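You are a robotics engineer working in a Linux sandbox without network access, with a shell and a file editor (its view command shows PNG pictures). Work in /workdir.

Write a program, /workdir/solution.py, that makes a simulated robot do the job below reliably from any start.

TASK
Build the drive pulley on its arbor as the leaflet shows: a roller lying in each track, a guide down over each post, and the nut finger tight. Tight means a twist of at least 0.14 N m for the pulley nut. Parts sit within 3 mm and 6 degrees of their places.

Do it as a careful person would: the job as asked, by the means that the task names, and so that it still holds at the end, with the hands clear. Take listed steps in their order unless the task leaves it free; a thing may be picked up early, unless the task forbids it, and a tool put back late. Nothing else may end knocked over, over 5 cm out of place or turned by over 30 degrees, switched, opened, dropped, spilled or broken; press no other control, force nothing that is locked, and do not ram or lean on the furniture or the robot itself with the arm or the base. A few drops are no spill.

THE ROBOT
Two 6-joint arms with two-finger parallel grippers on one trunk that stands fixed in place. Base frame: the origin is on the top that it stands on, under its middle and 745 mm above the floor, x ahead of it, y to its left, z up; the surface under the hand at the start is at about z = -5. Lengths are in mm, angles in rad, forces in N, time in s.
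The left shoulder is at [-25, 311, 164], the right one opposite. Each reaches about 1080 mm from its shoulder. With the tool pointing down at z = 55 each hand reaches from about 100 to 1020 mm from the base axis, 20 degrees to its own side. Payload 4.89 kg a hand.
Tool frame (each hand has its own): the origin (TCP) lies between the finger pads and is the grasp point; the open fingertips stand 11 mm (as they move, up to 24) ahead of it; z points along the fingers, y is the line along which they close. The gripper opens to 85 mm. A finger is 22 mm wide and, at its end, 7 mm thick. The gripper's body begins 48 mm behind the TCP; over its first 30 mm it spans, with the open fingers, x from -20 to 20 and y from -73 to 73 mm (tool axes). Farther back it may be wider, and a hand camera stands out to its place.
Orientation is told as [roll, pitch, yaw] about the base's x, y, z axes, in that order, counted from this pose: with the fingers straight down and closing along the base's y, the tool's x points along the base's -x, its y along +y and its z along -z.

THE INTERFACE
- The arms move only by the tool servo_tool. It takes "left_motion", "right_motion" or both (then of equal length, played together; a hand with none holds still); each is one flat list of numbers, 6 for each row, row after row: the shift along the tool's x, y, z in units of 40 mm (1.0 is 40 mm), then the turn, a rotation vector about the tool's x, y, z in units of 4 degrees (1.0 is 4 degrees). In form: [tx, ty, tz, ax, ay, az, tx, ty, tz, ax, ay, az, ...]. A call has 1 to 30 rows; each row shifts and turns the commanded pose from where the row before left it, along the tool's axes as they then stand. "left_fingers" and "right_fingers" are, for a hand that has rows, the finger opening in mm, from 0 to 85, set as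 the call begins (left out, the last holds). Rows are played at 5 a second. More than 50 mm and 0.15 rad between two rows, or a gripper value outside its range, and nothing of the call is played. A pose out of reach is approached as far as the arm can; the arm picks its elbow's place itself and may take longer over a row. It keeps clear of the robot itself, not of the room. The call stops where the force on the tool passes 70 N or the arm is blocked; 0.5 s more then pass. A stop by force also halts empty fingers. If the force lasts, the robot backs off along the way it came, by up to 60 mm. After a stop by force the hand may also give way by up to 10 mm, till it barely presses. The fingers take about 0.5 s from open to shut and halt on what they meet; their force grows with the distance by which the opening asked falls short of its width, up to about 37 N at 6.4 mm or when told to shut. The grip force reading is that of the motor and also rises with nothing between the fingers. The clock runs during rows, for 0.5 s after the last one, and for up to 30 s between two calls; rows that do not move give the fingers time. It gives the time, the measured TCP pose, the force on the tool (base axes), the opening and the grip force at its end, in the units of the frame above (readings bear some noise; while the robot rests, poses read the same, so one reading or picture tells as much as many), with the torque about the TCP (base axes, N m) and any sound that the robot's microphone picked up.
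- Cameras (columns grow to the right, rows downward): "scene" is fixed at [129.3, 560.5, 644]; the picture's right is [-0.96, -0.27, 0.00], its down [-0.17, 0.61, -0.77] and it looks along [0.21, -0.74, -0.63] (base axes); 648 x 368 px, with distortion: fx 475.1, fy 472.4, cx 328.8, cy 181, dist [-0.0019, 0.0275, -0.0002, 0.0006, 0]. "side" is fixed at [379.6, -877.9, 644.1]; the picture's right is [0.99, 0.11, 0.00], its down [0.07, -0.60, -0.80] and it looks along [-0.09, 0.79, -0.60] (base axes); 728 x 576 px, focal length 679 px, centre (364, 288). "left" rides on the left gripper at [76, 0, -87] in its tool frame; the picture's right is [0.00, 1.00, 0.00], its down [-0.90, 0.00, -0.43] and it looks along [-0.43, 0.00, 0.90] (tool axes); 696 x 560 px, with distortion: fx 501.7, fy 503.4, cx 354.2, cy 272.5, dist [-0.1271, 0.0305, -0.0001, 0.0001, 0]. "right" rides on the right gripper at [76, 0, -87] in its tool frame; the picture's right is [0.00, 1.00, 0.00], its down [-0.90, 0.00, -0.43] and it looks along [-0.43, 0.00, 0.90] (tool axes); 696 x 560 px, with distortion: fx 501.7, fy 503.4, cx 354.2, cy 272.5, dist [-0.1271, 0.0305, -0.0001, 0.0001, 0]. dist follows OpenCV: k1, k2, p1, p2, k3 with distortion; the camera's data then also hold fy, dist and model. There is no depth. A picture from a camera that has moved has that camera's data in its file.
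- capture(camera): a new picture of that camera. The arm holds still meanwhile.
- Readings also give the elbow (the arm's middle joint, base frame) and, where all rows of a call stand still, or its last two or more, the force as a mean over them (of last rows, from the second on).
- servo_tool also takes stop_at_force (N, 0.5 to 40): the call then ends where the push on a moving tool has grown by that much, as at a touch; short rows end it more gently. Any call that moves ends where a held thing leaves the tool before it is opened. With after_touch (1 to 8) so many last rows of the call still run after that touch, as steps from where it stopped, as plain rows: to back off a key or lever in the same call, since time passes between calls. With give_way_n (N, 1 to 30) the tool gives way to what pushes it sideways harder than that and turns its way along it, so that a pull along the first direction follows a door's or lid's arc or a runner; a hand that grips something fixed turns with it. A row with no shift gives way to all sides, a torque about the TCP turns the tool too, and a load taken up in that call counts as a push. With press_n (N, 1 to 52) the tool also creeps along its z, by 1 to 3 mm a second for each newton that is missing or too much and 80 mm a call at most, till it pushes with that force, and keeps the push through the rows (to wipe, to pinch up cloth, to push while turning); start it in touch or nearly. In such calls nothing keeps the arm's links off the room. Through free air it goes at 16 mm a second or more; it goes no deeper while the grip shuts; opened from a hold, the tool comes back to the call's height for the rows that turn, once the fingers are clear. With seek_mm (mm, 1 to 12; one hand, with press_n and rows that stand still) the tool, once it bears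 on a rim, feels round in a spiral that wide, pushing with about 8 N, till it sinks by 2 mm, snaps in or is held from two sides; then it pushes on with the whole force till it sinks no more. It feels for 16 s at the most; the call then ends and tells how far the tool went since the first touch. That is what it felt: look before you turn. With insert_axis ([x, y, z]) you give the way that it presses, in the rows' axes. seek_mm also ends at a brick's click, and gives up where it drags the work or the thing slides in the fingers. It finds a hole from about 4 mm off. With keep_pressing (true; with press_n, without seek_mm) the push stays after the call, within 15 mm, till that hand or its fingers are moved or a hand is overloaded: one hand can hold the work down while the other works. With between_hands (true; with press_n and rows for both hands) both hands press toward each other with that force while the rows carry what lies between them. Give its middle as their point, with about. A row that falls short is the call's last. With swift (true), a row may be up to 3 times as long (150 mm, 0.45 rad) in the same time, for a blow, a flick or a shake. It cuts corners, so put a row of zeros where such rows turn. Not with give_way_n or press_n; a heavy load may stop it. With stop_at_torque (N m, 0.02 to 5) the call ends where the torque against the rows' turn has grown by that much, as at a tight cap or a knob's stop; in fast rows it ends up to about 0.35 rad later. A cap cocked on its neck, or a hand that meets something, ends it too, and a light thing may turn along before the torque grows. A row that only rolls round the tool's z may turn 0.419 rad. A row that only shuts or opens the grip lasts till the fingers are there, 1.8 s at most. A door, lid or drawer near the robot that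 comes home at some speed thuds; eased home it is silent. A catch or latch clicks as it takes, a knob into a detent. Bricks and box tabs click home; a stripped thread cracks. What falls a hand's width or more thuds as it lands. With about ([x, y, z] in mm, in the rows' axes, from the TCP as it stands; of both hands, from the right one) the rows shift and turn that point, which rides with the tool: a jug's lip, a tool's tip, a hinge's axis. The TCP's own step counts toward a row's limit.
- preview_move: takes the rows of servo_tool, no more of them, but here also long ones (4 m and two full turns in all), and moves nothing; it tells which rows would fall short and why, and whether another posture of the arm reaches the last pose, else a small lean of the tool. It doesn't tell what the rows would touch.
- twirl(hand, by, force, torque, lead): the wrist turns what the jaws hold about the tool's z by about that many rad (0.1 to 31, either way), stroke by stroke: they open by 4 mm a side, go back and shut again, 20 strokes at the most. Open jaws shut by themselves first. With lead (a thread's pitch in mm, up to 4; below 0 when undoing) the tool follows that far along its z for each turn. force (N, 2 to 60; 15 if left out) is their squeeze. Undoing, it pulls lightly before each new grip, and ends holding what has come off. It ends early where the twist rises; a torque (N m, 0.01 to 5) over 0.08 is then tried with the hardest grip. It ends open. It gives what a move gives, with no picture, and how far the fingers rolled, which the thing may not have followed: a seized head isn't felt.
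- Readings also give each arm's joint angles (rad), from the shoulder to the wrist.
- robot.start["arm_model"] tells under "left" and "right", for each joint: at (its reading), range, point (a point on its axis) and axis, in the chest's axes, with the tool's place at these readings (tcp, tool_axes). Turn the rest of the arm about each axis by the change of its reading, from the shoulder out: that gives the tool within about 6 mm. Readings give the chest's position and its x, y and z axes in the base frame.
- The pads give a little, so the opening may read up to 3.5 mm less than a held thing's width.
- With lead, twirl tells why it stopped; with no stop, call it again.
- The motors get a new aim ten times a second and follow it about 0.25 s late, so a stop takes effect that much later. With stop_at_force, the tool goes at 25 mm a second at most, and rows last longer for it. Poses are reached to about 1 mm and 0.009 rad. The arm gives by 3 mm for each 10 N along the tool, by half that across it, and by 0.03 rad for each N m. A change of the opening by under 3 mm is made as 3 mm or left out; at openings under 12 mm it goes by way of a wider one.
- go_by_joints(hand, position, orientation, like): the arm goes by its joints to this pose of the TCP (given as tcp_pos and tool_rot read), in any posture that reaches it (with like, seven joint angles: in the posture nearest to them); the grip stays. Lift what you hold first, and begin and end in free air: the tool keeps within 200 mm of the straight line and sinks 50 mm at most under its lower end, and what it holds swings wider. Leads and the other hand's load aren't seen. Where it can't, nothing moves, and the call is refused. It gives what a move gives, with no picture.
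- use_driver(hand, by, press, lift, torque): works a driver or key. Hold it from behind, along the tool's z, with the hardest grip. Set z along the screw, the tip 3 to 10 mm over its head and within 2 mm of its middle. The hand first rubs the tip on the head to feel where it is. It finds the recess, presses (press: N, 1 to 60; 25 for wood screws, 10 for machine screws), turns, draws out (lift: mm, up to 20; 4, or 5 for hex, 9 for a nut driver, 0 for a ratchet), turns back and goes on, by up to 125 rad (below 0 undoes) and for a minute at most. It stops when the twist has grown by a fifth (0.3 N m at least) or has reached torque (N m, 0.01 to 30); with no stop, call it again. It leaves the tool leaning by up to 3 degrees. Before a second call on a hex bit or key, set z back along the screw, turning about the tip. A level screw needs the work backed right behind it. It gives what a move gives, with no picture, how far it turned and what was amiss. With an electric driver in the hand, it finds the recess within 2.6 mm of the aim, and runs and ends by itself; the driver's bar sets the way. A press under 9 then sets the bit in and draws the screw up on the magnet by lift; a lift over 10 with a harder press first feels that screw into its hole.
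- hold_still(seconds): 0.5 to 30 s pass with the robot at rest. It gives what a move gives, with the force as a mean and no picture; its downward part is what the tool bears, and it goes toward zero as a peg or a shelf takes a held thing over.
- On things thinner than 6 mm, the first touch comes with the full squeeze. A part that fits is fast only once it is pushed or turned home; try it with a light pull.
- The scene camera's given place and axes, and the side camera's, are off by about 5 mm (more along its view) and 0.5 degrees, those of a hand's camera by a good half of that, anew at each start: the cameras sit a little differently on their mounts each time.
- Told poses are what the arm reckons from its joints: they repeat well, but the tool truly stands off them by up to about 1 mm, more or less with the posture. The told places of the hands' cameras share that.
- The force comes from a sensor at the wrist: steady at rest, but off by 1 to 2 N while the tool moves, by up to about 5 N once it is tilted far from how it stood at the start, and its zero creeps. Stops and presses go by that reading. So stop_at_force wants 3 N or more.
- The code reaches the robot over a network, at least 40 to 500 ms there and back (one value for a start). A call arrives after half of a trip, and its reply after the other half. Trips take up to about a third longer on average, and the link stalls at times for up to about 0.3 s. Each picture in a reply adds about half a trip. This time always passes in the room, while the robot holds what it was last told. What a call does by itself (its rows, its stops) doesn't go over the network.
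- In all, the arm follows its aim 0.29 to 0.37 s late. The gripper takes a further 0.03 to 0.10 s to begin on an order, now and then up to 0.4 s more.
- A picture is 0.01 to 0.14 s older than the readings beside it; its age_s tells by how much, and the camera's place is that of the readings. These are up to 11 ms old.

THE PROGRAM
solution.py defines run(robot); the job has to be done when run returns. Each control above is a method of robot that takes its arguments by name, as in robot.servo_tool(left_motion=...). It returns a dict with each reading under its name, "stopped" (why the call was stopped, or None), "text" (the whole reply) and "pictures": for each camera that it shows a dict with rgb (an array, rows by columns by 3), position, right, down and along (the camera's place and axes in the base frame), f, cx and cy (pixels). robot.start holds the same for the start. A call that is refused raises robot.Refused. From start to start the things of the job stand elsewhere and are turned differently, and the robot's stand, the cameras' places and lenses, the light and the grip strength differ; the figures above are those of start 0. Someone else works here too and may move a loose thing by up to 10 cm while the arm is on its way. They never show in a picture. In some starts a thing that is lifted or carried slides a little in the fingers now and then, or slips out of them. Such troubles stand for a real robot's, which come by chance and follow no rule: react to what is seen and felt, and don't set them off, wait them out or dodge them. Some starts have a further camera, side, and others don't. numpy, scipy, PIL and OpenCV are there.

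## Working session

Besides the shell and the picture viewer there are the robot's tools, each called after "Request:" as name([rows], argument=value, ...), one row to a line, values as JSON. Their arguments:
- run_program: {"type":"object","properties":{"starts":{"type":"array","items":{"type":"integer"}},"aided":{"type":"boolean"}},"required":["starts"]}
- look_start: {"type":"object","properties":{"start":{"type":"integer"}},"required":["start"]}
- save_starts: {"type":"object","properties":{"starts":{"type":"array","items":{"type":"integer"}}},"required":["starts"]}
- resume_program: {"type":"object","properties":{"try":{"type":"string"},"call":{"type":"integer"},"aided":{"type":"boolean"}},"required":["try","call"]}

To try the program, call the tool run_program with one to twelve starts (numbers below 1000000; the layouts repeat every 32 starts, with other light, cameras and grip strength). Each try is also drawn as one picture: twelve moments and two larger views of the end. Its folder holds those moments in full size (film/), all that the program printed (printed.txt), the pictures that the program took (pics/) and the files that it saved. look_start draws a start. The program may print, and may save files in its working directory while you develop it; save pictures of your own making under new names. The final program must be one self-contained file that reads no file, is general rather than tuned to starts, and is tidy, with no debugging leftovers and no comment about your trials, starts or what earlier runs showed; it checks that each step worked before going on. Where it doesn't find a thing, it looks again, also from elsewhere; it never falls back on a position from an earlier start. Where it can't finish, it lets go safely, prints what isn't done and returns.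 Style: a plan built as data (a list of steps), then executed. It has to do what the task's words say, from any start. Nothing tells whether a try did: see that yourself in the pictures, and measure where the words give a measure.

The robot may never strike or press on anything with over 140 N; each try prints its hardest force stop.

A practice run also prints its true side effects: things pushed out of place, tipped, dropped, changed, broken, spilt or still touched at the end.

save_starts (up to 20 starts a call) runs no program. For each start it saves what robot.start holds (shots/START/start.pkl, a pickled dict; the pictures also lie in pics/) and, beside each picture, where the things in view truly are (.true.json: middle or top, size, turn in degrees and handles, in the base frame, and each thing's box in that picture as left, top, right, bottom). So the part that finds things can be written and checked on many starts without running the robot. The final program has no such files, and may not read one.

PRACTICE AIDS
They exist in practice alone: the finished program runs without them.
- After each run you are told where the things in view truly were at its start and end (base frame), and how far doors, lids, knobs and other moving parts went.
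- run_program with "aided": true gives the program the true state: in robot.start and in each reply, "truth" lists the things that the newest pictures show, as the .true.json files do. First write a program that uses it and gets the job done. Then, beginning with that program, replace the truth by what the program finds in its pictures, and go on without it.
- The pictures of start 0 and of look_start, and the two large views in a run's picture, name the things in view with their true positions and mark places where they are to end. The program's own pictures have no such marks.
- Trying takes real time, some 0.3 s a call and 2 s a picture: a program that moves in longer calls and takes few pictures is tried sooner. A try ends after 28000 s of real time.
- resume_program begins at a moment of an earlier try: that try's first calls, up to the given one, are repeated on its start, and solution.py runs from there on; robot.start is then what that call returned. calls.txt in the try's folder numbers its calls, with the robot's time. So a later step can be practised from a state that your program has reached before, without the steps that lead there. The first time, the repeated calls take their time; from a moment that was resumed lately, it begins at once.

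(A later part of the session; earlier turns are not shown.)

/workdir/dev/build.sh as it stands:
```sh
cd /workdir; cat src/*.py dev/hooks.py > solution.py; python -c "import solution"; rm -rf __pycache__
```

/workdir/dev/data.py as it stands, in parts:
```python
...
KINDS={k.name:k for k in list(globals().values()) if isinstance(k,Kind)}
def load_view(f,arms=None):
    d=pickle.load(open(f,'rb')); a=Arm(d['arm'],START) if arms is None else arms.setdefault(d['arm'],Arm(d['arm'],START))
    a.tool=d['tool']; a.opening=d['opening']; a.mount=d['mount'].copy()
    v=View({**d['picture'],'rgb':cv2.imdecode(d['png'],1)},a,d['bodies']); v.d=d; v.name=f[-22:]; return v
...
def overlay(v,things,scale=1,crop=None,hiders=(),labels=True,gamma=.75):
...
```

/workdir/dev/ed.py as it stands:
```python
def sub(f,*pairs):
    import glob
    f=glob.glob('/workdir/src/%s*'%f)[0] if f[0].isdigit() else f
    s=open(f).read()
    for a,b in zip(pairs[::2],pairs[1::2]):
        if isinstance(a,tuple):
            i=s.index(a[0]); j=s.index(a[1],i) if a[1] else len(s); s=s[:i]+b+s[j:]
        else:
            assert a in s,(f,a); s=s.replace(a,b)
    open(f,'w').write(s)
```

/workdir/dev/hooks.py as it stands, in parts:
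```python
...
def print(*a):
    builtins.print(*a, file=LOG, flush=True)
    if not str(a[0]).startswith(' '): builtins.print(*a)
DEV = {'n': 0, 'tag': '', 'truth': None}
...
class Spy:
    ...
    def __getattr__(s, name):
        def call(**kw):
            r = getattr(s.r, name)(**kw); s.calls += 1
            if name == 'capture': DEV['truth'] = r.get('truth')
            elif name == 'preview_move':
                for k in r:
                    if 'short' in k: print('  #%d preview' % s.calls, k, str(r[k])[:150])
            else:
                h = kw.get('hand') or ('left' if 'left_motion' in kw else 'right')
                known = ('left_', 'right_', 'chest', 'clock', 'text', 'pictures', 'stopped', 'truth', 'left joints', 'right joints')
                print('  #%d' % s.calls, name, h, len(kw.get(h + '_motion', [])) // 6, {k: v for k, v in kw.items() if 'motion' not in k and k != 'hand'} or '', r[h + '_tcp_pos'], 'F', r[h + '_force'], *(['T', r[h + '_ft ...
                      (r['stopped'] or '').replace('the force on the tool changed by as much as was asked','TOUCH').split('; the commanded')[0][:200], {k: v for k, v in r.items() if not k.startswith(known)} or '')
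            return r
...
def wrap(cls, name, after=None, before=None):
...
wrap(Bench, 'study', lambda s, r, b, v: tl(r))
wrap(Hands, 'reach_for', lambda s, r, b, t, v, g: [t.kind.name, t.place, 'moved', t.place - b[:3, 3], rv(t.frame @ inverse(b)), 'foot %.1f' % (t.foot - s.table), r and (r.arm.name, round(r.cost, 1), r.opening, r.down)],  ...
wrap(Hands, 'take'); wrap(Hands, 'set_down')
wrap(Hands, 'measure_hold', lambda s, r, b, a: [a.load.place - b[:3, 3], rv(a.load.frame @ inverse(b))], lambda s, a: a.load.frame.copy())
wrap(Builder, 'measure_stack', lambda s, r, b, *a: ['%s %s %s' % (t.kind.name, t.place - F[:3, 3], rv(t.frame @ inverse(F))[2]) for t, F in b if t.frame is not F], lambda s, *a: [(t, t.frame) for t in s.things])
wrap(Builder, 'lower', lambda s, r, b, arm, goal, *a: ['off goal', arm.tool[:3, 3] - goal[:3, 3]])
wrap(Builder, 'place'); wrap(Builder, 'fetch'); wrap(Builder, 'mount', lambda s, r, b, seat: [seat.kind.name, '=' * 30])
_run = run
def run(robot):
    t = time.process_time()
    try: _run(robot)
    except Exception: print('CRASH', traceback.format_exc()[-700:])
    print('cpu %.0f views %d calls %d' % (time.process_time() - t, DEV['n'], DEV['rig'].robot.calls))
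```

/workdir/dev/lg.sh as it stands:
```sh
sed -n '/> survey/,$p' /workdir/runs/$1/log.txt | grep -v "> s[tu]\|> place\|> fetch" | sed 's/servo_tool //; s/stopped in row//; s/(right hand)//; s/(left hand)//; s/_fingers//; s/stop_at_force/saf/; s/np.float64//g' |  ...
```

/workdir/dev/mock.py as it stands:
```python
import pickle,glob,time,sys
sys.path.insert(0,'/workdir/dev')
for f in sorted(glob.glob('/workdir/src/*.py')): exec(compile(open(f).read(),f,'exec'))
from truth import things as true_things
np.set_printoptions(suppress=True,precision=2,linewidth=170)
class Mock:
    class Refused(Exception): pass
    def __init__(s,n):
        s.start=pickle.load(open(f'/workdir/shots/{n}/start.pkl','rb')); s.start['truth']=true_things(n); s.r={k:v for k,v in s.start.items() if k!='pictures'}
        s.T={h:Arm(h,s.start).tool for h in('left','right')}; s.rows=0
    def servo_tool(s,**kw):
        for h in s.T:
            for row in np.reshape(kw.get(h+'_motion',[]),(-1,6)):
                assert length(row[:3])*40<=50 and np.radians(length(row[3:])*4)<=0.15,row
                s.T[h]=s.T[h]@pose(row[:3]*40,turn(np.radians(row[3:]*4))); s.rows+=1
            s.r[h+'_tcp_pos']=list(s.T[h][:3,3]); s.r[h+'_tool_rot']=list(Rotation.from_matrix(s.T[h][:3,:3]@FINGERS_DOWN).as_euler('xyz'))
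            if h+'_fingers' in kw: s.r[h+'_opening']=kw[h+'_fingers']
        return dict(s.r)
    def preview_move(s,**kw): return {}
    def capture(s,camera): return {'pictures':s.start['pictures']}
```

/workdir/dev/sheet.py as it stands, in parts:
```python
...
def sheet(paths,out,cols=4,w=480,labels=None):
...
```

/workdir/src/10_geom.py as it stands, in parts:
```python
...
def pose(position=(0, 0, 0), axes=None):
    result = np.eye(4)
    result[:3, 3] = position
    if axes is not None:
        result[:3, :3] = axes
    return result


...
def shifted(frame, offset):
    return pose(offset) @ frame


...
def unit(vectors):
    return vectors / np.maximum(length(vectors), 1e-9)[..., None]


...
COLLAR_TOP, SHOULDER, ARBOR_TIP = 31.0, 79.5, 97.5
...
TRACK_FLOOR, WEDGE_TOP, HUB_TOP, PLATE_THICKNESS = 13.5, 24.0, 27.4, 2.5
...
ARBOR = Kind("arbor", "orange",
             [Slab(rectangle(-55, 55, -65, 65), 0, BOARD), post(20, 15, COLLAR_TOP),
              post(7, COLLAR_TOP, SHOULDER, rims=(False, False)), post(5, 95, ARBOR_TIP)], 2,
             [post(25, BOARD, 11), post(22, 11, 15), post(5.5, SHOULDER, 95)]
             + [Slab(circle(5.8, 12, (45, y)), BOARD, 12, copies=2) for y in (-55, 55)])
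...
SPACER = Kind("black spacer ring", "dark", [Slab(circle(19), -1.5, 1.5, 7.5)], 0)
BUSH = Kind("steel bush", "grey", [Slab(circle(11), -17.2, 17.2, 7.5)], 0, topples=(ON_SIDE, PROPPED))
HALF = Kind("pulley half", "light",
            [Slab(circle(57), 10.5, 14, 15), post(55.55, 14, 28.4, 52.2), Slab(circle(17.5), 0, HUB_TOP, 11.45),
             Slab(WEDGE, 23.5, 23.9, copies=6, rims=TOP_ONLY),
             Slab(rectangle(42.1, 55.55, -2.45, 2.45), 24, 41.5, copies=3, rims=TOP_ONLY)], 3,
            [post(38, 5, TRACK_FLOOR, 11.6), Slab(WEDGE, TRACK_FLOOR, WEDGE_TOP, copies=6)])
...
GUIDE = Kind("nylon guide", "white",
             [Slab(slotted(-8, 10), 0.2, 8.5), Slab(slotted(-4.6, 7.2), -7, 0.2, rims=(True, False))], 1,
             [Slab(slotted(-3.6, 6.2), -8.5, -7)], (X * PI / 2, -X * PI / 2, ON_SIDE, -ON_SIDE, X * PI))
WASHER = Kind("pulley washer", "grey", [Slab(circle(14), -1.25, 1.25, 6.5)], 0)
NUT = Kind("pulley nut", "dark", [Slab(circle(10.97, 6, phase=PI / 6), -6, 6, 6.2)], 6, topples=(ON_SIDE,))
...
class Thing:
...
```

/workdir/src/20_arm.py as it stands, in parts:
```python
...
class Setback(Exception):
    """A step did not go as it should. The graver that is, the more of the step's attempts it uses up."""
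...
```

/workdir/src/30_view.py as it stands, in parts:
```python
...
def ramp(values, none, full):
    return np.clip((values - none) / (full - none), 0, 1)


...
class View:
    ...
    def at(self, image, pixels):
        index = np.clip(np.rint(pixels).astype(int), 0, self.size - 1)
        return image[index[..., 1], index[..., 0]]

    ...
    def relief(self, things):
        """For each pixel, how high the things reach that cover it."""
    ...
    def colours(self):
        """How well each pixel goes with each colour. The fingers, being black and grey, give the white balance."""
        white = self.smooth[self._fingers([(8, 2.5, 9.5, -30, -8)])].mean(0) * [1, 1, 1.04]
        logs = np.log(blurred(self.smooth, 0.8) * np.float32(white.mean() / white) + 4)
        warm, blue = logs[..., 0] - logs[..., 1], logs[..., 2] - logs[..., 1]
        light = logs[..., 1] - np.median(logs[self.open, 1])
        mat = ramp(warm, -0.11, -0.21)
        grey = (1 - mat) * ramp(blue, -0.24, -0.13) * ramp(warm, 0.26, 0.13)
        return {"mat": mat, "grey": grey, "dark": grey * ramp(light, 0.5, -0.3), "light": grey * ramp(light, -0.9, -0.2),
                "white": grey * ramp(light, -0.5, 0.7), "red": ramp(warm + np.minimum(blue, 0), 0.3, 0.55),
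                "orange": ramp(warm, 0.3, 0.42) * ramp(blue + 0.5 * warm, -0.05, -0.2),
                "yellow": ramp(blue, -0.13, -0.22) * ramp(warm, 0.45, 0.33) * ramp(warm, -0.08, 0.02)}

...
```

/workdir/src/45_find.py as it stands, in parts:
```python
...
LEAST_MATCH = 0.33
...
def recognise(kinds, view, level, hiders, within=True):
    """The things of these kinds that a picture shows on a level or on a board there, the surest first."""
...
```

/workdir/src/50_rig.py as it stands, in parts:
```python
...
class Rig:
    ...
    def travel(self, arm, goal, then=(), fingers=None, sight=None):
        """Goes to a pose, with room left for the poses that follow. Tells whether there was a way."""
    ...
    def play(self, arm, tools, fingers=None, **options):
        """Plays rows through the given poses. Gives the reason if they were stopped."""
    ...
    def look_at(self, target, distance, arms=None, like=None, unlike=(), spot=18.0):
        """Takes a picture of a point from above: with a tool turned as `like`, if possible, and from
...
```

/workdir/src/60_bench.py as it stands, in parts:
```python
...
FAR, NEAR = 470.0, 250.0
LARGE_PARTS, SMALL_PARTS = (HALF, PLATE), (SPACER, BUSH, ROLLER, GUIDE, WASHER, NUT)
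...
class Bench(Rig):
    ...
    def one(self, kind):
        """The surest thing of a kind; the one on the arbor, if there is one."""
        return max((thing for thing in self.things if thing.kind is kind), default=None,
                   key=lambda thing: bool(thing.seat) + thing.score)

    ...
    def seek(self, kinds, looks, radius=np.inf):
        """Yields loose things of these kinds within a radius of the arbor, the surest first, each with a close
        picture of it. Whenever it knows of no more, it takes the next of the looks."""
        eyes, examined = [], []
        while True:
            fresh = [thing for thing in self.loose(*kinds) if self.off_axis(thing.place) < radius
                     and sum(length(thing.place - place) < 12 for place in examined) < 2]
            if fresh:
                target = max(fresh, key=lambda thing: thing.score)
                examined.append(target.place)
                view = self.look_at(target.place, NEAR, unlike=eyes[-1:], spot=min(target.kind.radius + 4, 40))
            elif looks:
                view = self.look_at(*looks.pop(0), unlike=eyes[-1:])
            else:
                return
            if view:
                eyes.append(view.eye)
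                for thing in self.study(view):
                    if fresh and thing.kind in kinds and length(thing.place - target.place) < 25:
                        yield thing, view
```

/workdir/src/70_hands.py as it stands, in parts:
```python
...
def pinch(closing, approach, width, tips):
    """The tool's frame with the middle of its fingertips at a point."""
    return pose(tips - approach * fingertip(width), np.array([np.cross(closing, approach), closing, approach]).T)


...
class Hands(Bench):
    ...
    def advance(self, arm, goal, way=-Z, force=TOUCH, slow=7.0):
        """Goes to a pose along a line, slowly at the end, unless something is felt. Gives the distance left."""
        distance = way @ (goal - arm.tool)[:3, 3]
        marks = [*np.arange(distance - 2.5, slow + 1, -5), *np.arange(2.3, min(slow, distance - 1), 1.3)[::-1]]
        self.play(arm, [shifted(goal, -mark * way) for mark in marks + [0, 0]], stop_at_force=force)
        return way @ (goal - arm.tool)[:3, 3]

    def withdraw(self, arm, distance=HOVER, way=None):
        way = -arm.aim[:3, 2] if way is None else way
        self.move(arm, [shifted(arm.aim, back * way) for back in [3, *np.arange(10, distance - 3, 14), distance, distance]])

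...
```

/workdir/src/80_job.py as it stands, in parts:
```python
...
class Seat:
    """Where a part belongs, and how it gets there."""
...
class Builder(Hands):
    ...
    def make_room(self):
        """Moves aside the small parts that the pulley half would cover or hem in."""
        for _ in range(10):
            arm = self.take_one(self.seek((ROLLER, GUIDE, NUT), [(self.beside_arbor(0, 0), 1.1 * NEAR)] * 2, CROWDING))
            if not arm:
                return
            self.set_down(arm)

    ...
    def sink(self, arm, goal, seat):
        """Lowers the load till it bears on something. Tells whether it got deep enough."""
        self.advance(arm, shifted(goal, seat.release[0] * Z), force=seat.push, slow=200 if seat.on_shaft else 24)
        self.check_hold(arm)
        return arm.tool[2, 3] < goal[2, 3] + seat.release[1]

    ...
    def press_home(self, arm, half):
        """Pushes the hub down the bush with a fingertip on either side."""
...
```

```bash
cd /workdir/dev && cat > /tmp/p.py <<'E'
from ed import sub
sub('30','ramp(warm + np.minimum(blue, 0), 0.3, 0.55)','ramp(warm + 0.65 * np.minimum(blue, 0), 0.27, 0.48)','ramp(warm, 0.3, 0.42)','ramp(warm, 0.25, 0.38)')
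sub('/workdir/dev/hooks.py',"r.opening, r.down)","r.opening, r.fitting or r.down)",
("wrap(Builder, 'lower'","\nwrap(Builder, 'place')"),"""wrap(Builder, 'sink', lambda s, r, b, arm, goal, *a: [r, 'off goal', arm.tool[:3, 3] - goal[:3, 3]])
wrap(Builder, 'sits', lambda s, r, b, part, v: [part.kind.name, r, 'm %.2f' % DEV['m'][0], 'off', DEV['m'][1] - part.place])
wrap(Builder, 'make_room'); wrap(Builder, 'clear_away')
_match = match
def match(thing, *a):
    r = _match(thing, *a); DEV['m'] = r, thing.place; return r""",
"'foot %.1f' % (t.foot - s.table),","'foot %.1f m %.2f' % (t.foot - s.table, DEV['m'][0]),",
"for t, F in b if t.frame is not F]","for t, F in b if t.frame is not F and t.kind.radius > 50]",
"if 'motion' not in k and k != 'hand'}","if 'motion' not in k and k not in ('hand', 'insert_axis')}",
"""def run(robot):
    t = time.process_time()""","""def run(robot):
    t = time.process_time(); w = time.time()""",
"""print('cpu %.0f views %d calls %d' % (time.process_time() - t,""","""print('wall %.0f cpu %.0f views %d calls %d' % (time.time() - w, time.process_time() - t,""")
E
PYTHONPATH=. python /tmp/p.py; sh build.sh; cat > e4.py <<'E'
from data import *
# recognition round the arbor in calibration views
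ims=[]
for rr in ['023_start%d'%k for k in (0,3,4,5,6)]:
    fs=[f for f in sorted(glob.glob('/workdir/runs/'+rr+'/v*.pkl'))[:26]]
    vs=[load_view(f) for f in fs]; last=vs[-1]
    cal=[v for v in vs if v.d['tag']=='calibrate'][-5:]
    for v in (cal[1],cal[3]):
        v.arm.mount=[w for w in vs if w.arm.name==v.arm.name][-1].arm.mount
        hid=[Thing(KINDS[k],F) for k,F,s in last.d['things'] if KINDS[k].radius>50]
        f=recognise(SMALL_PARTS,v,last.d['table'],hid)
        ims.append(overlay(v,f,crop=(hid[0].place,110,300)))
sheet(ims,'/tmp/a.png',5,300,['']*10)
E
python e4.py
```

```text
(no output)
```

View /tmp/a.png

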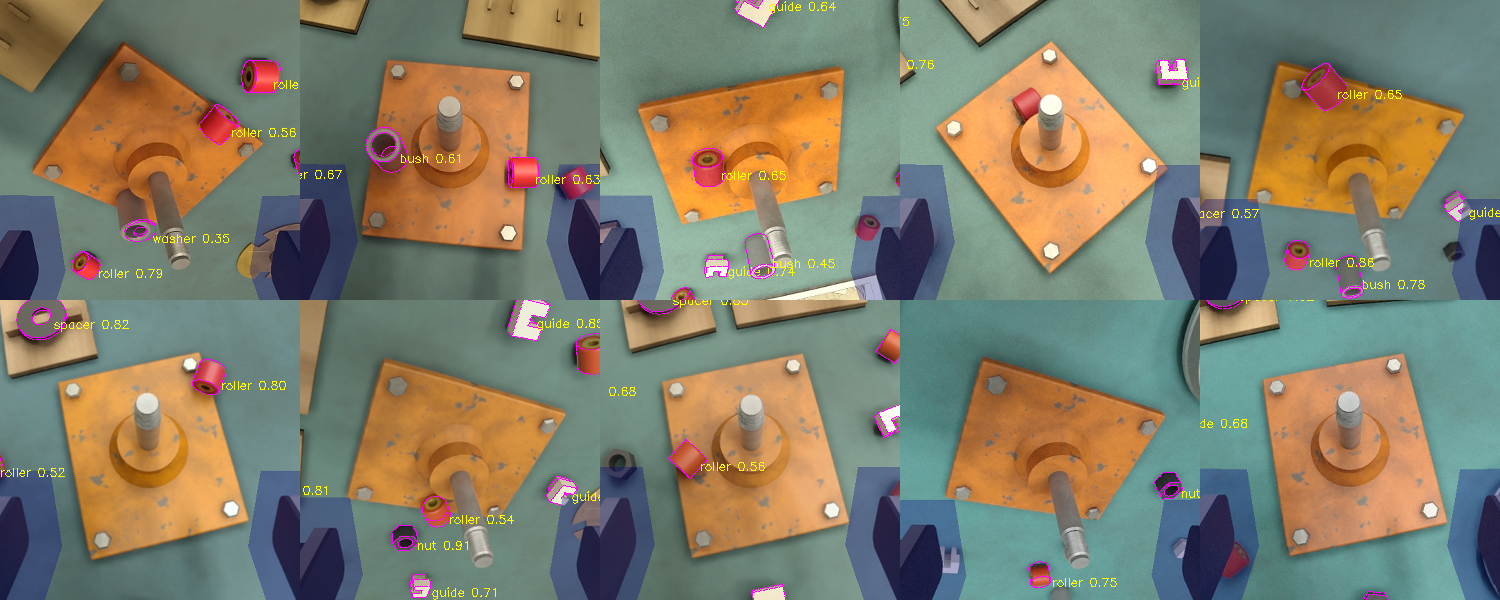

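```bash
cd /workdir/dev && sed -i 's/1.1 \* NEAR)\] \* 2/1.1 * NEAR)] * 3/' ../src/80_job.py && sed -i 's/view = self.look_at(\*looks.pop(0), unlike=eyes\[-1:\])/view = self.look_at(*looks.pop(0), unlike=eyes[-2:])/' ../src/60_bench.py && sh build.sh
```

```text
(no output)
```

Request:
run_program(starts=[0,3,5,6], aided=true)

```text
start 0: the program ran to its end; ended at 1022 s after 474 calls; force stops 0; side effects: none; picture: runs/024_start0/film.png
truly, at the start (base frame, mm): black spacer ring middle [381.0, -259.0, 15.0], turned -104.0 degrees; steel bush middle [321.0, -115.0, 21.0], turned 70.0 degrees; pulley half middle [183.0, 100.0, 17.0], turned -95.0 degrees; ramp plate middle [337.0, 93.0, 2.0], turned -11.0 degrees; pulley washer middle [369.0, -308.0, 15.0], turned -104.0 degrees; roller weight middle [228.0, 0.0, 5.0], turned 62.0 degrees; roller weight middle [232.0, -102.0, 13.0], turned -179.0 degrees; roller weight middle [93.0, -258.0, 5.0], turned 122.0 degrees; roller weight middle [193.0, -95.0, 5.0], turned -61.0 degrees; roller weight middle [414.0, -107.0, 5.0], turned -114.0 degrees; roller weight middle [220.0, -317.0, 13.0], turned -74.0 degrees; nylon guide middle [187.0, -460.0, 4.0], turned -87.0 degrees; nylon guide middle [105.0, -157.0, 4.0], turned -171.0 degrees; nylon guide middle [90.0, 33.0, 4.0], turned 95.0 degrees; pulley nut middle [126.0, -76.0, 1.0], turned -170.0 degrees; leaflet middle [582.0, -225.0, 128.0], turned -109.0 degrees
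truly, at the end (base frame, mm): black spacer ring middle [280.0, -120.0, 27.0], turned 69.0 degrees; steel bush middle [281.0, -121.0, 46.0], turned -38.0 degrees; pulley half middle [281.0, -120.0, 50.0], turned -125.0 degrees; ramp plate middle [281.0, -121.0, 69.0], turned -5.0 degrees; pulley washer middle [281.0, -120.0, 76.0], turned 82.0 degrees; roller weight middle [293.0, -146.0, 51.0], turned -156.0 degrees; roller weight middle [308.0, -123.0, 51.0], turned -96.0 degrees; roller weight middle [253.0, -117.0, 51.0], turned 85.0 degrees; roller weight middle [297.0, -98.0, 51.0], turned -35.0 degrees; roller weight middle [265.0, -144.0, 51.0], turned -35.0 degrees; roller weight middle [270.0, -96.0, 51.0], turned 25.0 degrees; nylon guide middle [319.0, -103.0, 66.0], turned 24.0 degrees; nylon guide middle [247.0, -97.0, 66.0], turned 145.0 degrees; nylon guide middle [277.0, -162.0, 66.0], turned -95.0 degrees; pulley nut middle [281.0, -120.0, 84.0], turned 113.0 degrees; roller board middle [201.0, -291.0, 1.0], turned -100.0 degrees
The pulley is built.
wall 1026 cpu 104 views 99 calls 474

start 3: the program ran to its end; ended at 963 s after 441 calls; force stops 0; side effects: none; picture: runs/024_start3/film.png
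truly, at the start (base frame, mm): black spacer ring middle [410.0, -218.0, 19.0], turned -52.0 degrees; steel bush middle [344.0, -87.0, 17.0], turned -35.0 degrees; pulley half middle [84.0, -93.0, 21.0], turned -45.0 degrees; ramp plate middle [252.0, 130.0, 6.0], turned -118.0 degrees; pulley washer middle [440.0, -257.0, 19.0], turned -52.0 degrees; roller weight middle [215.0, -13.0, 9.0], turned 24.0 degrees; roller weight middle [270.0, -177.0, 17.0], turned -146.0 degrees; roller weight middle [100.0, -233.0, 9.0], turned -107.0 degrees; roller weight middle [281.0, -1.0, 9.0], turned 25.0 degrees; roller weight middle [445.0, -114.0, 9.0], turned -134.0 degrees; nylon guide middle [164.0, -205.0, 8.0], turned -88.0 degrees; nylon guide middle [379.0, -112.0, 8.0], turned 21.0 degrees; nylon guide middle [413.0, -427.0, 8.0], turned 67.0 degrees; pulley nut middle [170.0, 65.0, 5.0], turned 60.0 degrees; leaflet middle [550.0, -21.0, 132.0], turned -52.0 degrees; ring board middle [446.0, -265.0, 8.0], turned -52.0 degrees
truly, at the end (base frame, mm): black spacer ring middle [255.0, -149.0, 31.0], turned -83.0 degrees; steel bush middle [255.0, -149.0, 50.0], turned -39.0 degrees; pulley half middle [256.0, -149.0, 54.0], turned 42.0 degrees; ramp plate middle [256.0, -149.0, 73.0], turned -77.0 degrees; pulley washer middle [256.0, -149.0, 81.0], turned -66.0 degrees; roller weight middle [229.0, -140.0, 55.0], turned 72.0 degrees; roller weight middle [261.0, -177.0, 55.0], turned -168.0 degrees; roller weight middle [282.0, -158.0, 55.0], turned -108.0 degrees; roller weight middle [235.0, -168.0, 55.0], turned -48.0 degrees; roller weight middle [277.0, -130.0, 55.0], turned -48.0 degrees; nylon guide middle [215.0, -158.0, 70.0], turned -168.0 degrees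; nylon guide middle [268.0, -109.0, 70.0], turned 73.0 degrees; nylon guide middle [284.0, -179.0, 70.0], turned -48.0 degrees; pulley nut middle [256.0, -149.0, 88.0], turned -8.0 degrees; roller board middle [325.0, -337.0, 5.0], turned -51.0 degrees; ring board middle [446.0, -265.0, 8.0], turned -52.0 degrees
! #178 v41 take: the fingers missed the roller weight
The pulley is built.
wall 976 cpu 108 views 91 calls 441

start 5: the program ran to its end; ended at 1102 s after 513 calls; force stops 0; side effects: none; picture: runs/024_start5/film.png
truly, at the start (base frame, mm): black spacer ring middle [406.0, -114.0, 18.0], turned -75.0 degrees; steel bush middle [479.0, -40.0, 16.0], turned 144.0 degrees; pulley half middle [113.0, 84.0, 20.0], turned 14.0 degrees; ramp plate middle [325.0, 205.0, 5.0], turned 173.0 degrees; pulley washer middle [419.0, -163.0, 18.0], turned -75.0 degrees; roller weight middle [136.0, -60.0, 8.0], turned -147.0 degrees; roller weight middle [370.0, -295.0, 8.0], turned 21.0 degrees; roller weight middle [542.0, -120.0, 8.0], turned 140.0 degrees; roller weight middle [228.0, 43.0, 8.0], turned 50.0 degrees; roller weight middle [379.0, 18.0, 16.0], turned 48.0 degrees; roller weight middle [225.0, -72.0, 8.0], turned -35.0 degrees; nylon guide middle [234.0, -10.0, 7.0], turned 111.0 degrees; nylon guide middle [490.0, 67.0, 7.0], turned -71.0 degrees; nylon guide middle [326.0, 110.0, 7.0], turned 100.0 degrees; pulley nut middle [430.0, 19.0, 4.0], turned -162.0 degrees; leaflet middle [653.0, 36.0, 131.0], turned -82.0 degrees
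truly, at the end (base frame, mm): black spacer ring middle [337.0, 9.0, 30.0], turned -4.0 degrees; steel bush middle [337.0, 9.0, 49.0], turned 155.0 degrees; pulley half middle [337.0, 9.0, 53.0], turned 74.0 degrees; ramp plate middle [336.0, 9.0, 72.0], turned -166.0 degrees; pulley washer middle [336.0, 9.0, 80.0], turned -93.0 degrees; roller weight middle [357.0, -11.0, 54.0], turned 44.0 degrees; roller weight middle [318.0, 29.0, 54.0], turned 44.0 degrees; roller weight middle [310.0, 2.0, 54.0], turned -76.0 degrees; roller weight middle [330.0, -18.0, 54.0], turned 163.0 degrees; roller weight middle [345.0, 36.0, 54.0], turned 164.0 degrees; roller weight middle [365.0, 16.0, 54.0], turned -77.0 degrees; nylon guide middle [376.0, -3.0, 69.0], turned -16.0 degrees; nylon guide middle [327.0, 49.0, 69.0], turned 104.0 degrees; nylon guide middle [307.0, -20.0, 69.0], turned -136.0 degrees; pulley nut middle [337.0, 9.0, 87.0], turned 23.0 degrees; roller board middle [312.0, -190.0, 4.0], turned -78.0 degrees
! #182 v43 place: stopped in row 5 (right hand): the held thing left the tool; the commanded pose is now the
! #223 v50 take: stopped in row 4 (right hand): the held thing left the tool; the commanded pose is now the
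! #375 v83 place: stopped in row 7 (right hand): the held thing left the tool; the commanded pose is now the
The pulley is built.
wall 1040 cpu 116 views 110 calls 513

start 6: the program ran to its end; ended at 908 s after 432 calls; force stops 0; side effects: none; picture: runs/024_start6/film.png
truly, at the start (base frame, mm): black spacer ring middle [433.0, -190.0, 12.0], turned -78.0 degrees; steel bush middle [495.0, 54.0, 10.0], turned -17.0 degrees; pulley half middle [189.0, 6.0, 14.0], turned 101.0 degrees; ramp plate middle [273.0, 256.0, -1.0], turned 38.0 degrees; pulley washer middle [443.0, -239.0, 12.0], turned -78.0 degrees; roller weight middle [265.0, 90.0, 3.0], turned -100.0 degrees; roller weight middle [414.0, 15.0, 3.0], turned 39.0 degrees; roller weight middle [552.0, -227.0, 3.0], turned 172.0 degrees; roller weight middle [270.0, -327.0, 11.0], turned 79.0 degrees; roller weight middle [103.0, -175.0, 3.0], turned 4.0 degrees; roller weight middle [463.0, 6.0, 3.0], turned -61.0 degrees; nylon guide middle [164.0, -246.0, 1.0], turned 21.0 degrees; nylon guide middle [372.0, 131.0, 1.0], turned 10.0 degrees; nylon guide middle [471.0, -86.0, 1.0], turned -163.0 degrees; pulley nut middle [317.0, 46.0, -1.0], turned 88.0 degrees; leaflet middle [634.0, 67.0, 126.0], turned -75.0 degrees
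truly, at the end (base frame, mm): black spacer ring middle [334.0, -62.0, 24.0], turned 144.0 degrees; steel bush middle [334.0, -62.0, 43.0], turned 8.0 degrees; pulley half middle [334.0, -62.0, 47.0], turned 116.0 degrees; ramp plate middle [334.0, -62.0, 67.0], turned -4.0 degrees; pulley washer middle [334.0, -62.0, 74.0], turned -47.0 degrees; roller weight middle [346.0, -88.0, 49.0], turned -154.0 degrees; roller weight middle [362.0, -64.0, 49.0], turned 85.0 degrees; roller weight middle [318.0, -85.0, 49.0], turned -34.0 degrees; roller weight middle [323.0, -37.0, 49.0], turned -155.0 degrees; roller weight middle [349.0, -39.0, 49.0], turned -34.0 degrees; roller weight middle [306.0, -60.0, 49.0], turned 86.0 degrees; nylon guide middle [300.0, -38.0, 63.0], turned 146.0 degrees; nylon guide middle [372.0, -44.0, 63.0], turned 26.0 degrees; nylon guide middle [331.0, -103.0, 63.0], turned -94.0 degrees; pulley nut middle [334.0, -62.0, 81.0], turned 54.0 degrees; roller board middle [308.0, -278.0, -1.0], turned -84.0 degrees
! #110 v31 reach_for: the steel bush is no longer as it was seen
! #160 v39 mount: the arm fell short
The pulley is built.
wall 925 cpu 83 views 94 calls 432
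```

```bash
cd /workdir; cat src/*.py > bak/v3.py; cat > dev/sm.sh <<'E'
# one line per mounted part: sinks, checks
for r in "$@"; do echo "== $r"; awk '/> reach_for/{match($0,/foot [^(]*/); p=substr($0,RSTART+5,RLENGTH-6); match($0,/np.float64\([0-9.]*/); printf "[%s c%s]", p, substr($0,RSTART+11,RLENGTH-11)} /> set_down/{printf " SD "} /seek_mm/{printf " W"} /> sink/{s=$0; sub(/\].*/,"",s); n=split(s,a," "); printf " %s%s", ($5~/True/?"":"x"), a[n]} /press_n.: [35]/{printf " P"} /twirl/{printf " T"} /> sits/{match($0,/(True|False) m [-0-9.]*/); printf " %s", substr($0,RSTART,RLENGTH)} /^!/{printf " !"} /> mount/{printf " %s\n", $6} END{print ""}' /workdir/runs/$r/log.txt | sed 's/True m /+/g; s/False m /NO/g; s/ m / /g' | tr '\n' ';'; echo; done
E
cat > dev/at.sh <<'E'
# log round a call: at.sh RUN from to
sh /workdir/dev/lg.sh $1 ${4:-190} | awk -v a=$2 -v b=$3 '{if (match($0,/^  #[0-9]+/)) n=substr($0,4,RLENGTH-3)+0} n>=a&&n<=b' | sed 's/ eye .*//' 
E
sh dev/sm.sh 024_start0 024_start3 024_start5 024_start6; sh dev/at.sh 024_start3 170 178; sh dev/at.sh 024_start6 152 166;  sh dev/at.sh 024_start6 422 432 260
```

```text
== 024_start0
[6.8 0.68 c1.7] SD [0.9 0.82 c0.2] SD [18.1 0.88 c0.1] 1.25 +0.87 spacer;[6.8 0.86 c2.3] x16.83 W -1.67 +0.71 bush;[-0.1 0.75 c0.1] 29.86 P +0.73 half;[0.7 0.82 c0.1] 5.39 +0.45 weight;[7.6 0.78 c1.1] 5.34 NO0.28 +0.55 weight;[1.6 0.77 c1.4] 5.4 +0.48 weight;[0.5 0.81 c0.2] 5.77 +0.57 weight;[-0.5 0.82 c0.4] 5.14 +0.55 weight;[0.3 0.79 c0.4] 5.45 +0.64 weight;[0.7 0.89 c0.1] 0.46 +0.82 plate;[-1.1 0.79 c16.2] SD [-0.5 0.82 c0.4] -2.23 +0.87 guide;[-0.3 0.83 c0.9] x5.3 -2.5 +0.79 guide;[-0.6 0.79 c14.6] SD [-0.7 0.86 c0.5] -2.02 +0.82 guide;[18.0 0.90 c0.2] 1.13 +0.81 washer;[1.0 0.83 c0.5] 11.66 T T T T T +0.62 nut; +0.84 +0.78 +0.81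 +0.67 +0.63;
== 024_start3
[8.9 0.15 c0.1] SD [18.5 0.81 c0.2] 1.13 +0.86 spacer;[0.6 0.15 c0.1] -0.06 +0.78 bush;[1.3 0.73 c0.4] 31.46 P +0.69 half;[-1.0 0.80 c1.7] ![-0.0 0.76 c1.1] 5.46 +0.53 weight;[0.7 0.81 c2.4] 5.93 +0.52 weight;[0.7 0.78 c1.3] 5.53 +0.47 weight;[-0.1 0.73 c1.0] 5.31 +0.46 weight;[0.3 0.76 c0.8] 5.46 +0.50 weight;[0.9 0.79 c1.8] 5.3 +0.60 weight;[0.6 0.84 c0.1] 0.37 +0.73 plate;[-0.0 0.70 c0.3] -1.55 +0.74 guide;[-0.1 0.83 c1.5] -1.97 +0.76 guide;[0.4 0.83 c0.3] -1.75 +0.87 guide;[17.6 0.82 c0.1] x15.27 W -0.83 +0.76 washer;[0.9 0.70 c0.2] 11.49 T T T T T +0.58 nut; +0.76 +0.82 +0.79 +0.80 +0.53;
== 024_start5
[0.8 0.75 c0.1] SD [8.7 0.73 c2.1] SD [18.7 0.83 c0.2] 2.01 +0.89 spacer;[0.9 0.88 c0.1] 0.9 +0.87 bush;[0.9 0.76 c0.1] ! NO-0.01[0.9 0.81 c0.1] 29.94 P +0.72 half;[0.9 0.76 c0.4] ! NO0.02[1.9 0.81 c0.7] 5.44 +0.54 weight; NO-0.03[1.3 0.82 c0.9] 5.84 +0.60 weight; NO-0.06[0.3 0.76 c0.3] 5.56 NO0.27 +0.62 weight; NO-0.05[0.7 0.81 c1.3] 5.72 +0.52 weight; NO-0.02[0.6 0.81 c0.5] 5.72 +0.44 weight; NO-0.02[0.9 0.83 c0.2] 5.97 +0.43 weight;[0.6 0.86 c0.1] ! NO0.05[1.0 0.87 c0.1] 1.19 +0.79 plate;[0.8 0.83 c0.3] -0.99 +0.81 guide;[-0.6 0.82 c1.6] x5.08 3.28 +0.78 guide;[-0.3 0.84 c5.6] -2.13 +0.87 guide;[18.7 0.92 c0.1] 0.46 +0.82 washer;[1.1 0.80 c0.2] 11.7 T T T T T +0.63 nut; +0.77 +0.85 +0.83 +0.87 +0.63;
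== 024_start6
[19.2 0.86 c0.1] 1.29 +0.86 spacer; ![1.1 0.73 c0.1] x4.74 W x4.54 W 4.14 +0.84 bush;[1.0 0.75 c0.1] 28.26 P ! P +0.68 half;[0.9 0.79 c1.3] 5.91 +0.39 weight;[8.5 0.70 c1.2] 5.43 +0.34 weight;[0.9 0.79 c0.4] 5.54 +0.60 weight;[0.6 0.81 c0.3] 5.71 NO0.27 +0.65 weight;[0.7 0.81 c0.2] 5.25 +0.44 weight;[1.1 0.80 c0.1] 5.43 +0.51 weight;[0.8 0.90 c0.1] 0.72 +0.80 plate;[0.7 0.83 c0.2] -1.18 +0.84 guide;[1.3 0.77 c12.3] SD [0.2 0.77 c0.1] x5.94 -2.06 +0.79 guide;[0.8 0.82 c2.1] -1.29 +0.80 guide;[18.2 0.86 c0.2] 1.83 +0.80 washer;[1.5 0.81 c0.1] 12.12 T T T T T +0.53 nut; +0.78 +0.81 +0.76 +0.71 +0.55;
  #171 right 11 {'right': 31.0} [377.4, -481.9, 85.3] F [-0.7, -0.6, 0.4] o 31.2 t 318.6  
  view 41 right reach_for
 > reach_for cpu 0.8 roller weight [ 373.55 -480.43    7.92] moved [ 0.05  0.12 -0.55] [0.3 1.  0.2] foot -1.0 m 0.80 ('right', (1.7), 31, True)
  #174 right 3 {'right': 31.0} [377.7, -482.1, 64.5] F [-0.5, -0.6, 0.0] o 31.2 t 320.5  
  #175 right 10 {'saf': 5.0} [377.8, -482.4, 35.1] F [-0.7, 0.2, -0.4] o 31.2 t 323.3  
  #176 right 3 {'right': 10.0} [377.8, -482.4, 35.1] F [-0.7, -0.1, 0.1] o 10.4 t 324.9  
  #177 right 3 {'right': 31.0} [377.8, -482.4, 35.0] F [-0.3, 0.1, -0.4] o 31.2 t 326.5  
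  #178 right 6  [378.1, -482.5, 85.3] F [-0.5, -0.1, -1.1] o 31.2 t 328.4  
! #178 v41 take: the fingers missed the roller weight
  #152 right 1  [339.4, -60.4, 144.4] F [-0.1, 0.5, -3.5] o 35.0 t 274.6  
  #153 right 30 {'saf': 12} [340.0, -59.4, 104.0] F [0.0, 0.3, -3.2] o 35.0 t 281.4  
  #154 right 10 {'saf': 12} [339.9, -59.0, 96.2] F [0.6, 0.7, -2.9] o 35.0 t 284.2  10 : TOUCH 
 > sink cpu 0.0 True off goal [ 0.5   0.51 28.26]
  #155 right 3 {'right': 45.0} [339.8, -59.0, 96.1] F [0.2, 0.6, -0.2] o 45.2 t 285.8  
  #156 right 7  [340.0, -59.1, 152.3] F [0.2, 0.5, -0.6] o 45.2 t 288.0  
  #157 right 8 {'right': 28.0} [334.4, -61.8, 125.5] F [-0.2, 0.2, -0.9] o 28.5 t 290.4  
  #158 right 30 {'saf': 5.0} [333.9, -61.7, 104.2] F [0.0, 0.0, 0.2] o 28.5 t 294.0  15 : TOUCH 
  #159 right 28 {'press_n': 38} [334.1, -61.2, 76.3] F [-9.2, -3.2, 39.5] o 26.2 t 300.4  
  #160 right 8  [334.5, -62.4, 132.0] F [-0.2, 0.0, -1.1] o 28.5 t 302.8  
! #160 v39 mount: the arm fell short
  #161 right 2 {'right': 28.0} [334.4, -62.5, 124.4] F [-0.4, -0.1, -0.7] o 28.5 t 304.0  
  #162 right 30 {'saf': 5.0} [334.8, -61.1, 79.0] F [-0.5, -0.1, -0.7] o 28.5 t 310.9  
  #163 right 2 {'saf': 5.0} [334.7, -61.3, 76.4] F [-0.5, -0.5, 0.4] o 28.5 t 312.1  
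  #164 right 28 {'press_n': 38} [334.8, -61.1, 76.4] F [-6.4, -3.1, 36.1] o 26.2 t 318.5  
  #165 right 8  [334.3, -61.9, 103.2] F [-0.5, -0.2, -0.9] o 28.5 t 320.0  5 : the held thing left the tool 
  #166 right 6  [334.9, -60.8, 146.7] F [-0.7, -0.2, -1.2] o 28.5 t 322.0  
  view 40 right mount
 > measure_stack cpu 0.1 arbor [-0.14 -0.06  0.  ] 0.0 pulley half [-0.17  0.46  0.  ] 0.1
 > sits cpu 0.2 pulley half True m 0.68 off [ 0. -0.  0.]
 > mount cpu 0.3 pulley half ==============================
  #422 twirl right 0 {'by': 12, 'torque': 0.25, 'lead': 1.75} [334.1, -61.9, 110.1] F [-0.4, -0.8, -0.5] o 29.3 t 769.7  {'fingers rolled': 12.008, 'strokes': 5}
  #423 twirl right 0 {'by': 12, 'torque': 0.25, 'lead': 1.75} [334.3, -62.0, 105.8] F [0.0, -0.9, -0.8] o 29.3 t 818.7  {'fingers rolled': 12.008, 'strokes': 5}
  #424 twirl right 0 {'by': 12, 'torque': 0.25, 'lead': 1.75} [334.3, -61.6, 101.2] F [-0.4, -0.7, -0.5] o 29.3 t 867.0  {'fingers rolled': 12.008, 'strokes': 5}
  #425 twirl right 0 {'by': 12, 'torque': 0.25, 'lead': 1.75} [334.3, -61.5, 100.1] F [-0.2, -0.7, -0.6] o 29.3 t 890.1 the twist at the wrist rose to the torque asked for {'fingers rolled': 1.78, 'strokes': 3}
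  #426 twirl right 0 {'by': 12, 'torque': 0.25, 'lead': 1.75} [334.2, -61.5, 100.1] F [-0.2, -0.7, -0.7] o 29.3 t 901.8 the twist at the wrist rose to the torque asked for {'fingers rolled': 0.0, 'strokes': 2}
  #427 right 3 {'right': 32.0} [334.2, -61.5, 100.0] F [-0.4, -0.9, -0.4] o 31.9 t 903.2  
  #428 right 7  [334.0, -62.0, 160.5] F [0.0, -0.2, -0.9] o 31.9 t 905.4  
  view 93 right mount
 > measure_stack cpu 0.1 arbor [ 0.44 -0.14  0.  ] -0.1 pulley half [ 0.54 -0.35  0.  ] 0.0 ramp plate [ 0.29 -0.1   0.  ] -0.7
 > sits cpu 0.2 pulley nut True m 0.53 off [-0.01  0.27  0.  ]
 > mount cpu 2.0 pulley nut ==============================
  #431 right 5 {'right': 85.0} [333.6, -101.3, 217.6] F [0.4, -0.5, -0.7] o 85.1 t 907.8  
  view 94 right clear_away
 > measure_stack cpu 0.1 arbor [-0.06  0.28  0.  ] 0.1 pulley half [0.05 0.07 0.  ] 0.2 ramp plate [0.01 0.39 0.  ] -0.5
 > sits cpu 0.2 ramp plate True m 0.78 off [-0.   -0.01  0.  ]
 > measure_stack cpu 0.1 arbor [-0.02  0.04  0.  ] 0.0 pulley half [ 0. -0.  0.] 0.0 ramp plate [ 0.01 -0.01  0.  ] -0.2
 > sits cpu 0.2 nylon guide True m 0.81 off [0.22 0.9  0.  ]
 > measure_stack cpu 0.1 arbor [-0.  0.  0.] 0.0 pulley half [-0. -0.  0.] 0.0 ramp plate [-0.01  0.01  0.  ] -0.4
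 > sits cpu 0.2 nylon guide True m 0.76 off [-0.02  0.79  0.  ]
 > measure_stack cpu 0.1 arbor [-0.  0.  0.] 0.0 pulley half [-0.  0.  0.] -0.0 ramp plate [-0.  0.  0.] 0.0
 > sits cpu 0.2 nylon guide True m 0.71 off [-0.15  0.32  0.  ]
 > measure_stack cpu 0.1 arbor [ 0. -0.  0.] -0.0 pulley half [0. 0. 0.] 0.0 ramp plate [ 0. -0.  0.] 0.0
 > sits cpu 0.2 pulley nut True m 0.55 off [0.23 0.02 0.  ]
 > clear_away cpu 1.0
The pulley is built.
wall 925 cpu 83 views 94 calls 432
```

View /workdir/runs/024_start5/film.png

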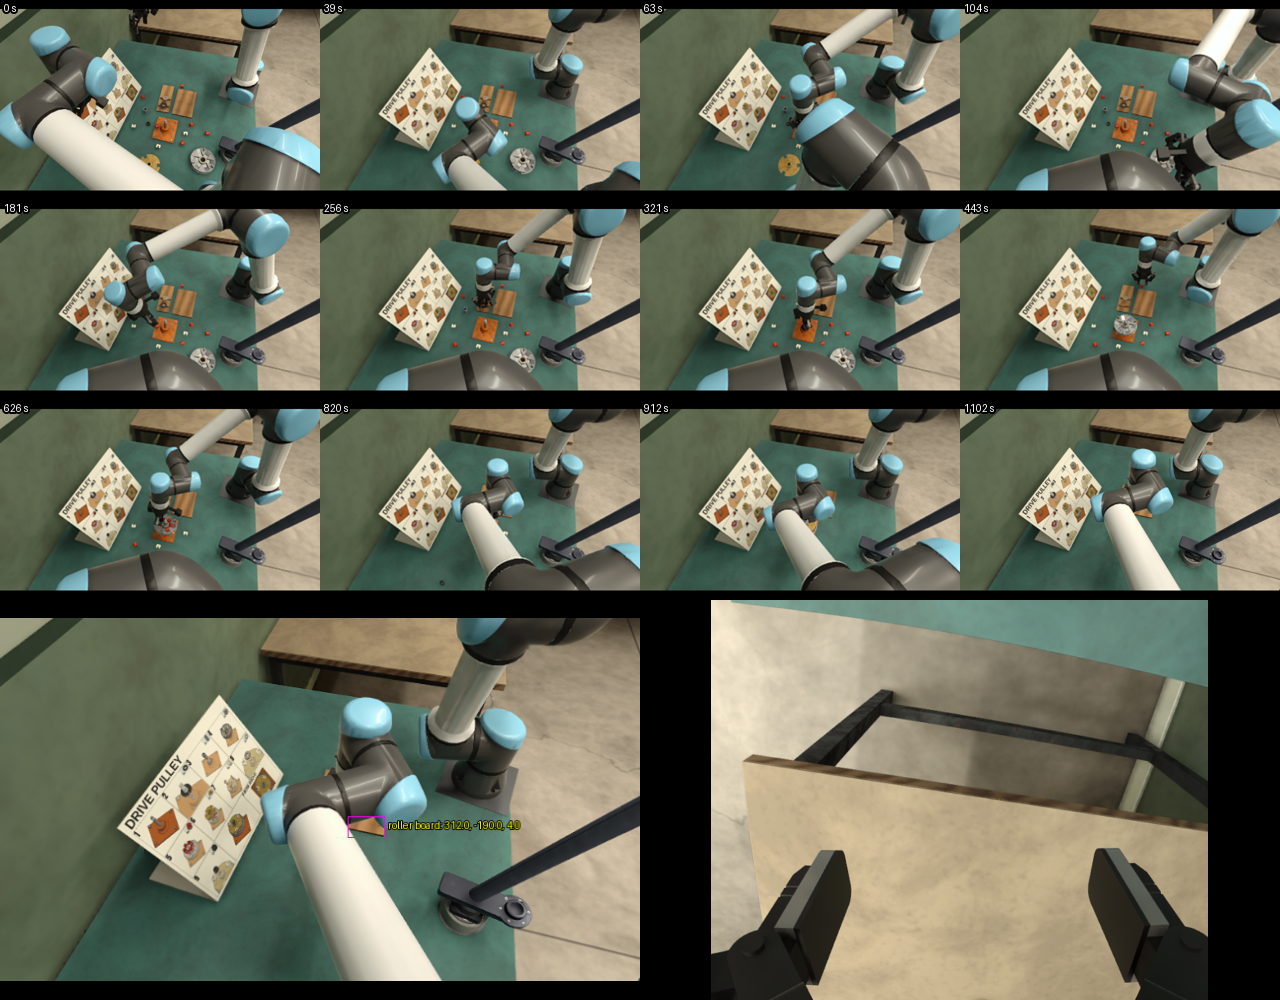

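```bash
cd /workdir/dev && cat > /tmp/p.py <<'E'
from ed import sub
sub('20','''    @property
    def holds(self):''','''    def reckon_aim_pressed(self):
        """After the robot has pressed downwards by itself, the commanded pose lies deeper by what the arm gives."""
        self.aim = shifted(self.tool, -GIVE * max(self.force[2], 0) * Z)

    @property
    def holds(self):''',
'WIDE_OPEN = 85.0\n','WIDE_OPEN = 85.0\nGIVE = 0.3    # mm for each newton\n')
sub('80',
'''        if not self.sink(arm, goal, seat) and not (self.wriggle if seat.on_shaft else self.peck)(arm, goal, seat):
''','''        down = self.sink(arm, goal, seat) or (self.wriggle if seat.on_shaft else self.peck)(arm, goal, seat)
        if not down and seat.kind is not HALF:    # the half would take the bush along if it were lifted
''',
'''.tolist())
            arm.aim = arm.tool
''','''.tolist())
            arm.reckon_aim_pressed()
''',
('    def come_above','    def tighten'),'''    def press_home(self, arm, part):
        """Feels how high a part sits, and pushes it down with a fingertip on either side of what it slides on."""
        top, opening, forces = PRESSES[part.kind]
        tool = pinch(unit(arm.tool[:3, 1] * [1, 1, 0]), -Z, opening, part.place + top * Z)
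        height = self.table + ARBOR_TIP + 40 - tool[2, 3]
        if not self.travel(arm, shifted(tool, height * Z), [tool], opening):
            raise Setback(f"there is no way to press on the {part.kind.name}")
        proud = self.advance(arm, shifted(tool, -2 * Z), slow=part.seat.release[1] + 5) - 2
        for force in forces:
            if proud < 1:
                break
            self.play(arm, [arm.aim] * 28, press_n=force)
            arm.reckon_aim_pressed()
            proud = arm.tool[2, 3] - tool[2, 3]
        self.withdraw(arm, tool[2, 3] + height + 10 - arm.aim[2, 3])
        if proud > 2.4:
            raise Setback(f"the {part.kind.name} would not go home", 2)

''',
'''PECKS = [''','''PRESSES = {HALF: (HUB_TOP, 28, (38, 52, 52)), GUIDE: (8.5, 12.5, (12, 25))}    # height, opening, forces
PECKS = [''',
'view.relief(others), True) > LEAST_MATCH and','view.relief(others), True) > 0.27 and',
'Seat(SPACER, ARBOR, pose(31.8 * Z))','Seat(SPACER, ARBOR, pose(31.8 * Z), release=(-4, 9))',
'Seat(BUSH, ARBOR, pose(50.5 * Z))','Seat(BUSH, ARBOR, pose(50.5 * Z), release=(-4, 9))',
'Seat(WASHER, ARBOR, pose(81.3 * Z))','Seat(WASHER, ARBOR, pose(81.3 * Z), release=(-4, 7))',
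'release=(8, 17)','release=(6, 17)',
'''        view = self.look_at(self.one(NUT).place, NEAR,''','''        view = self.look_at(self.one(NUT).place, NEAR,''')
E
PYTHONPATH=. python /tmp/p.py; sh build.sh
```

```text
(no output)
```

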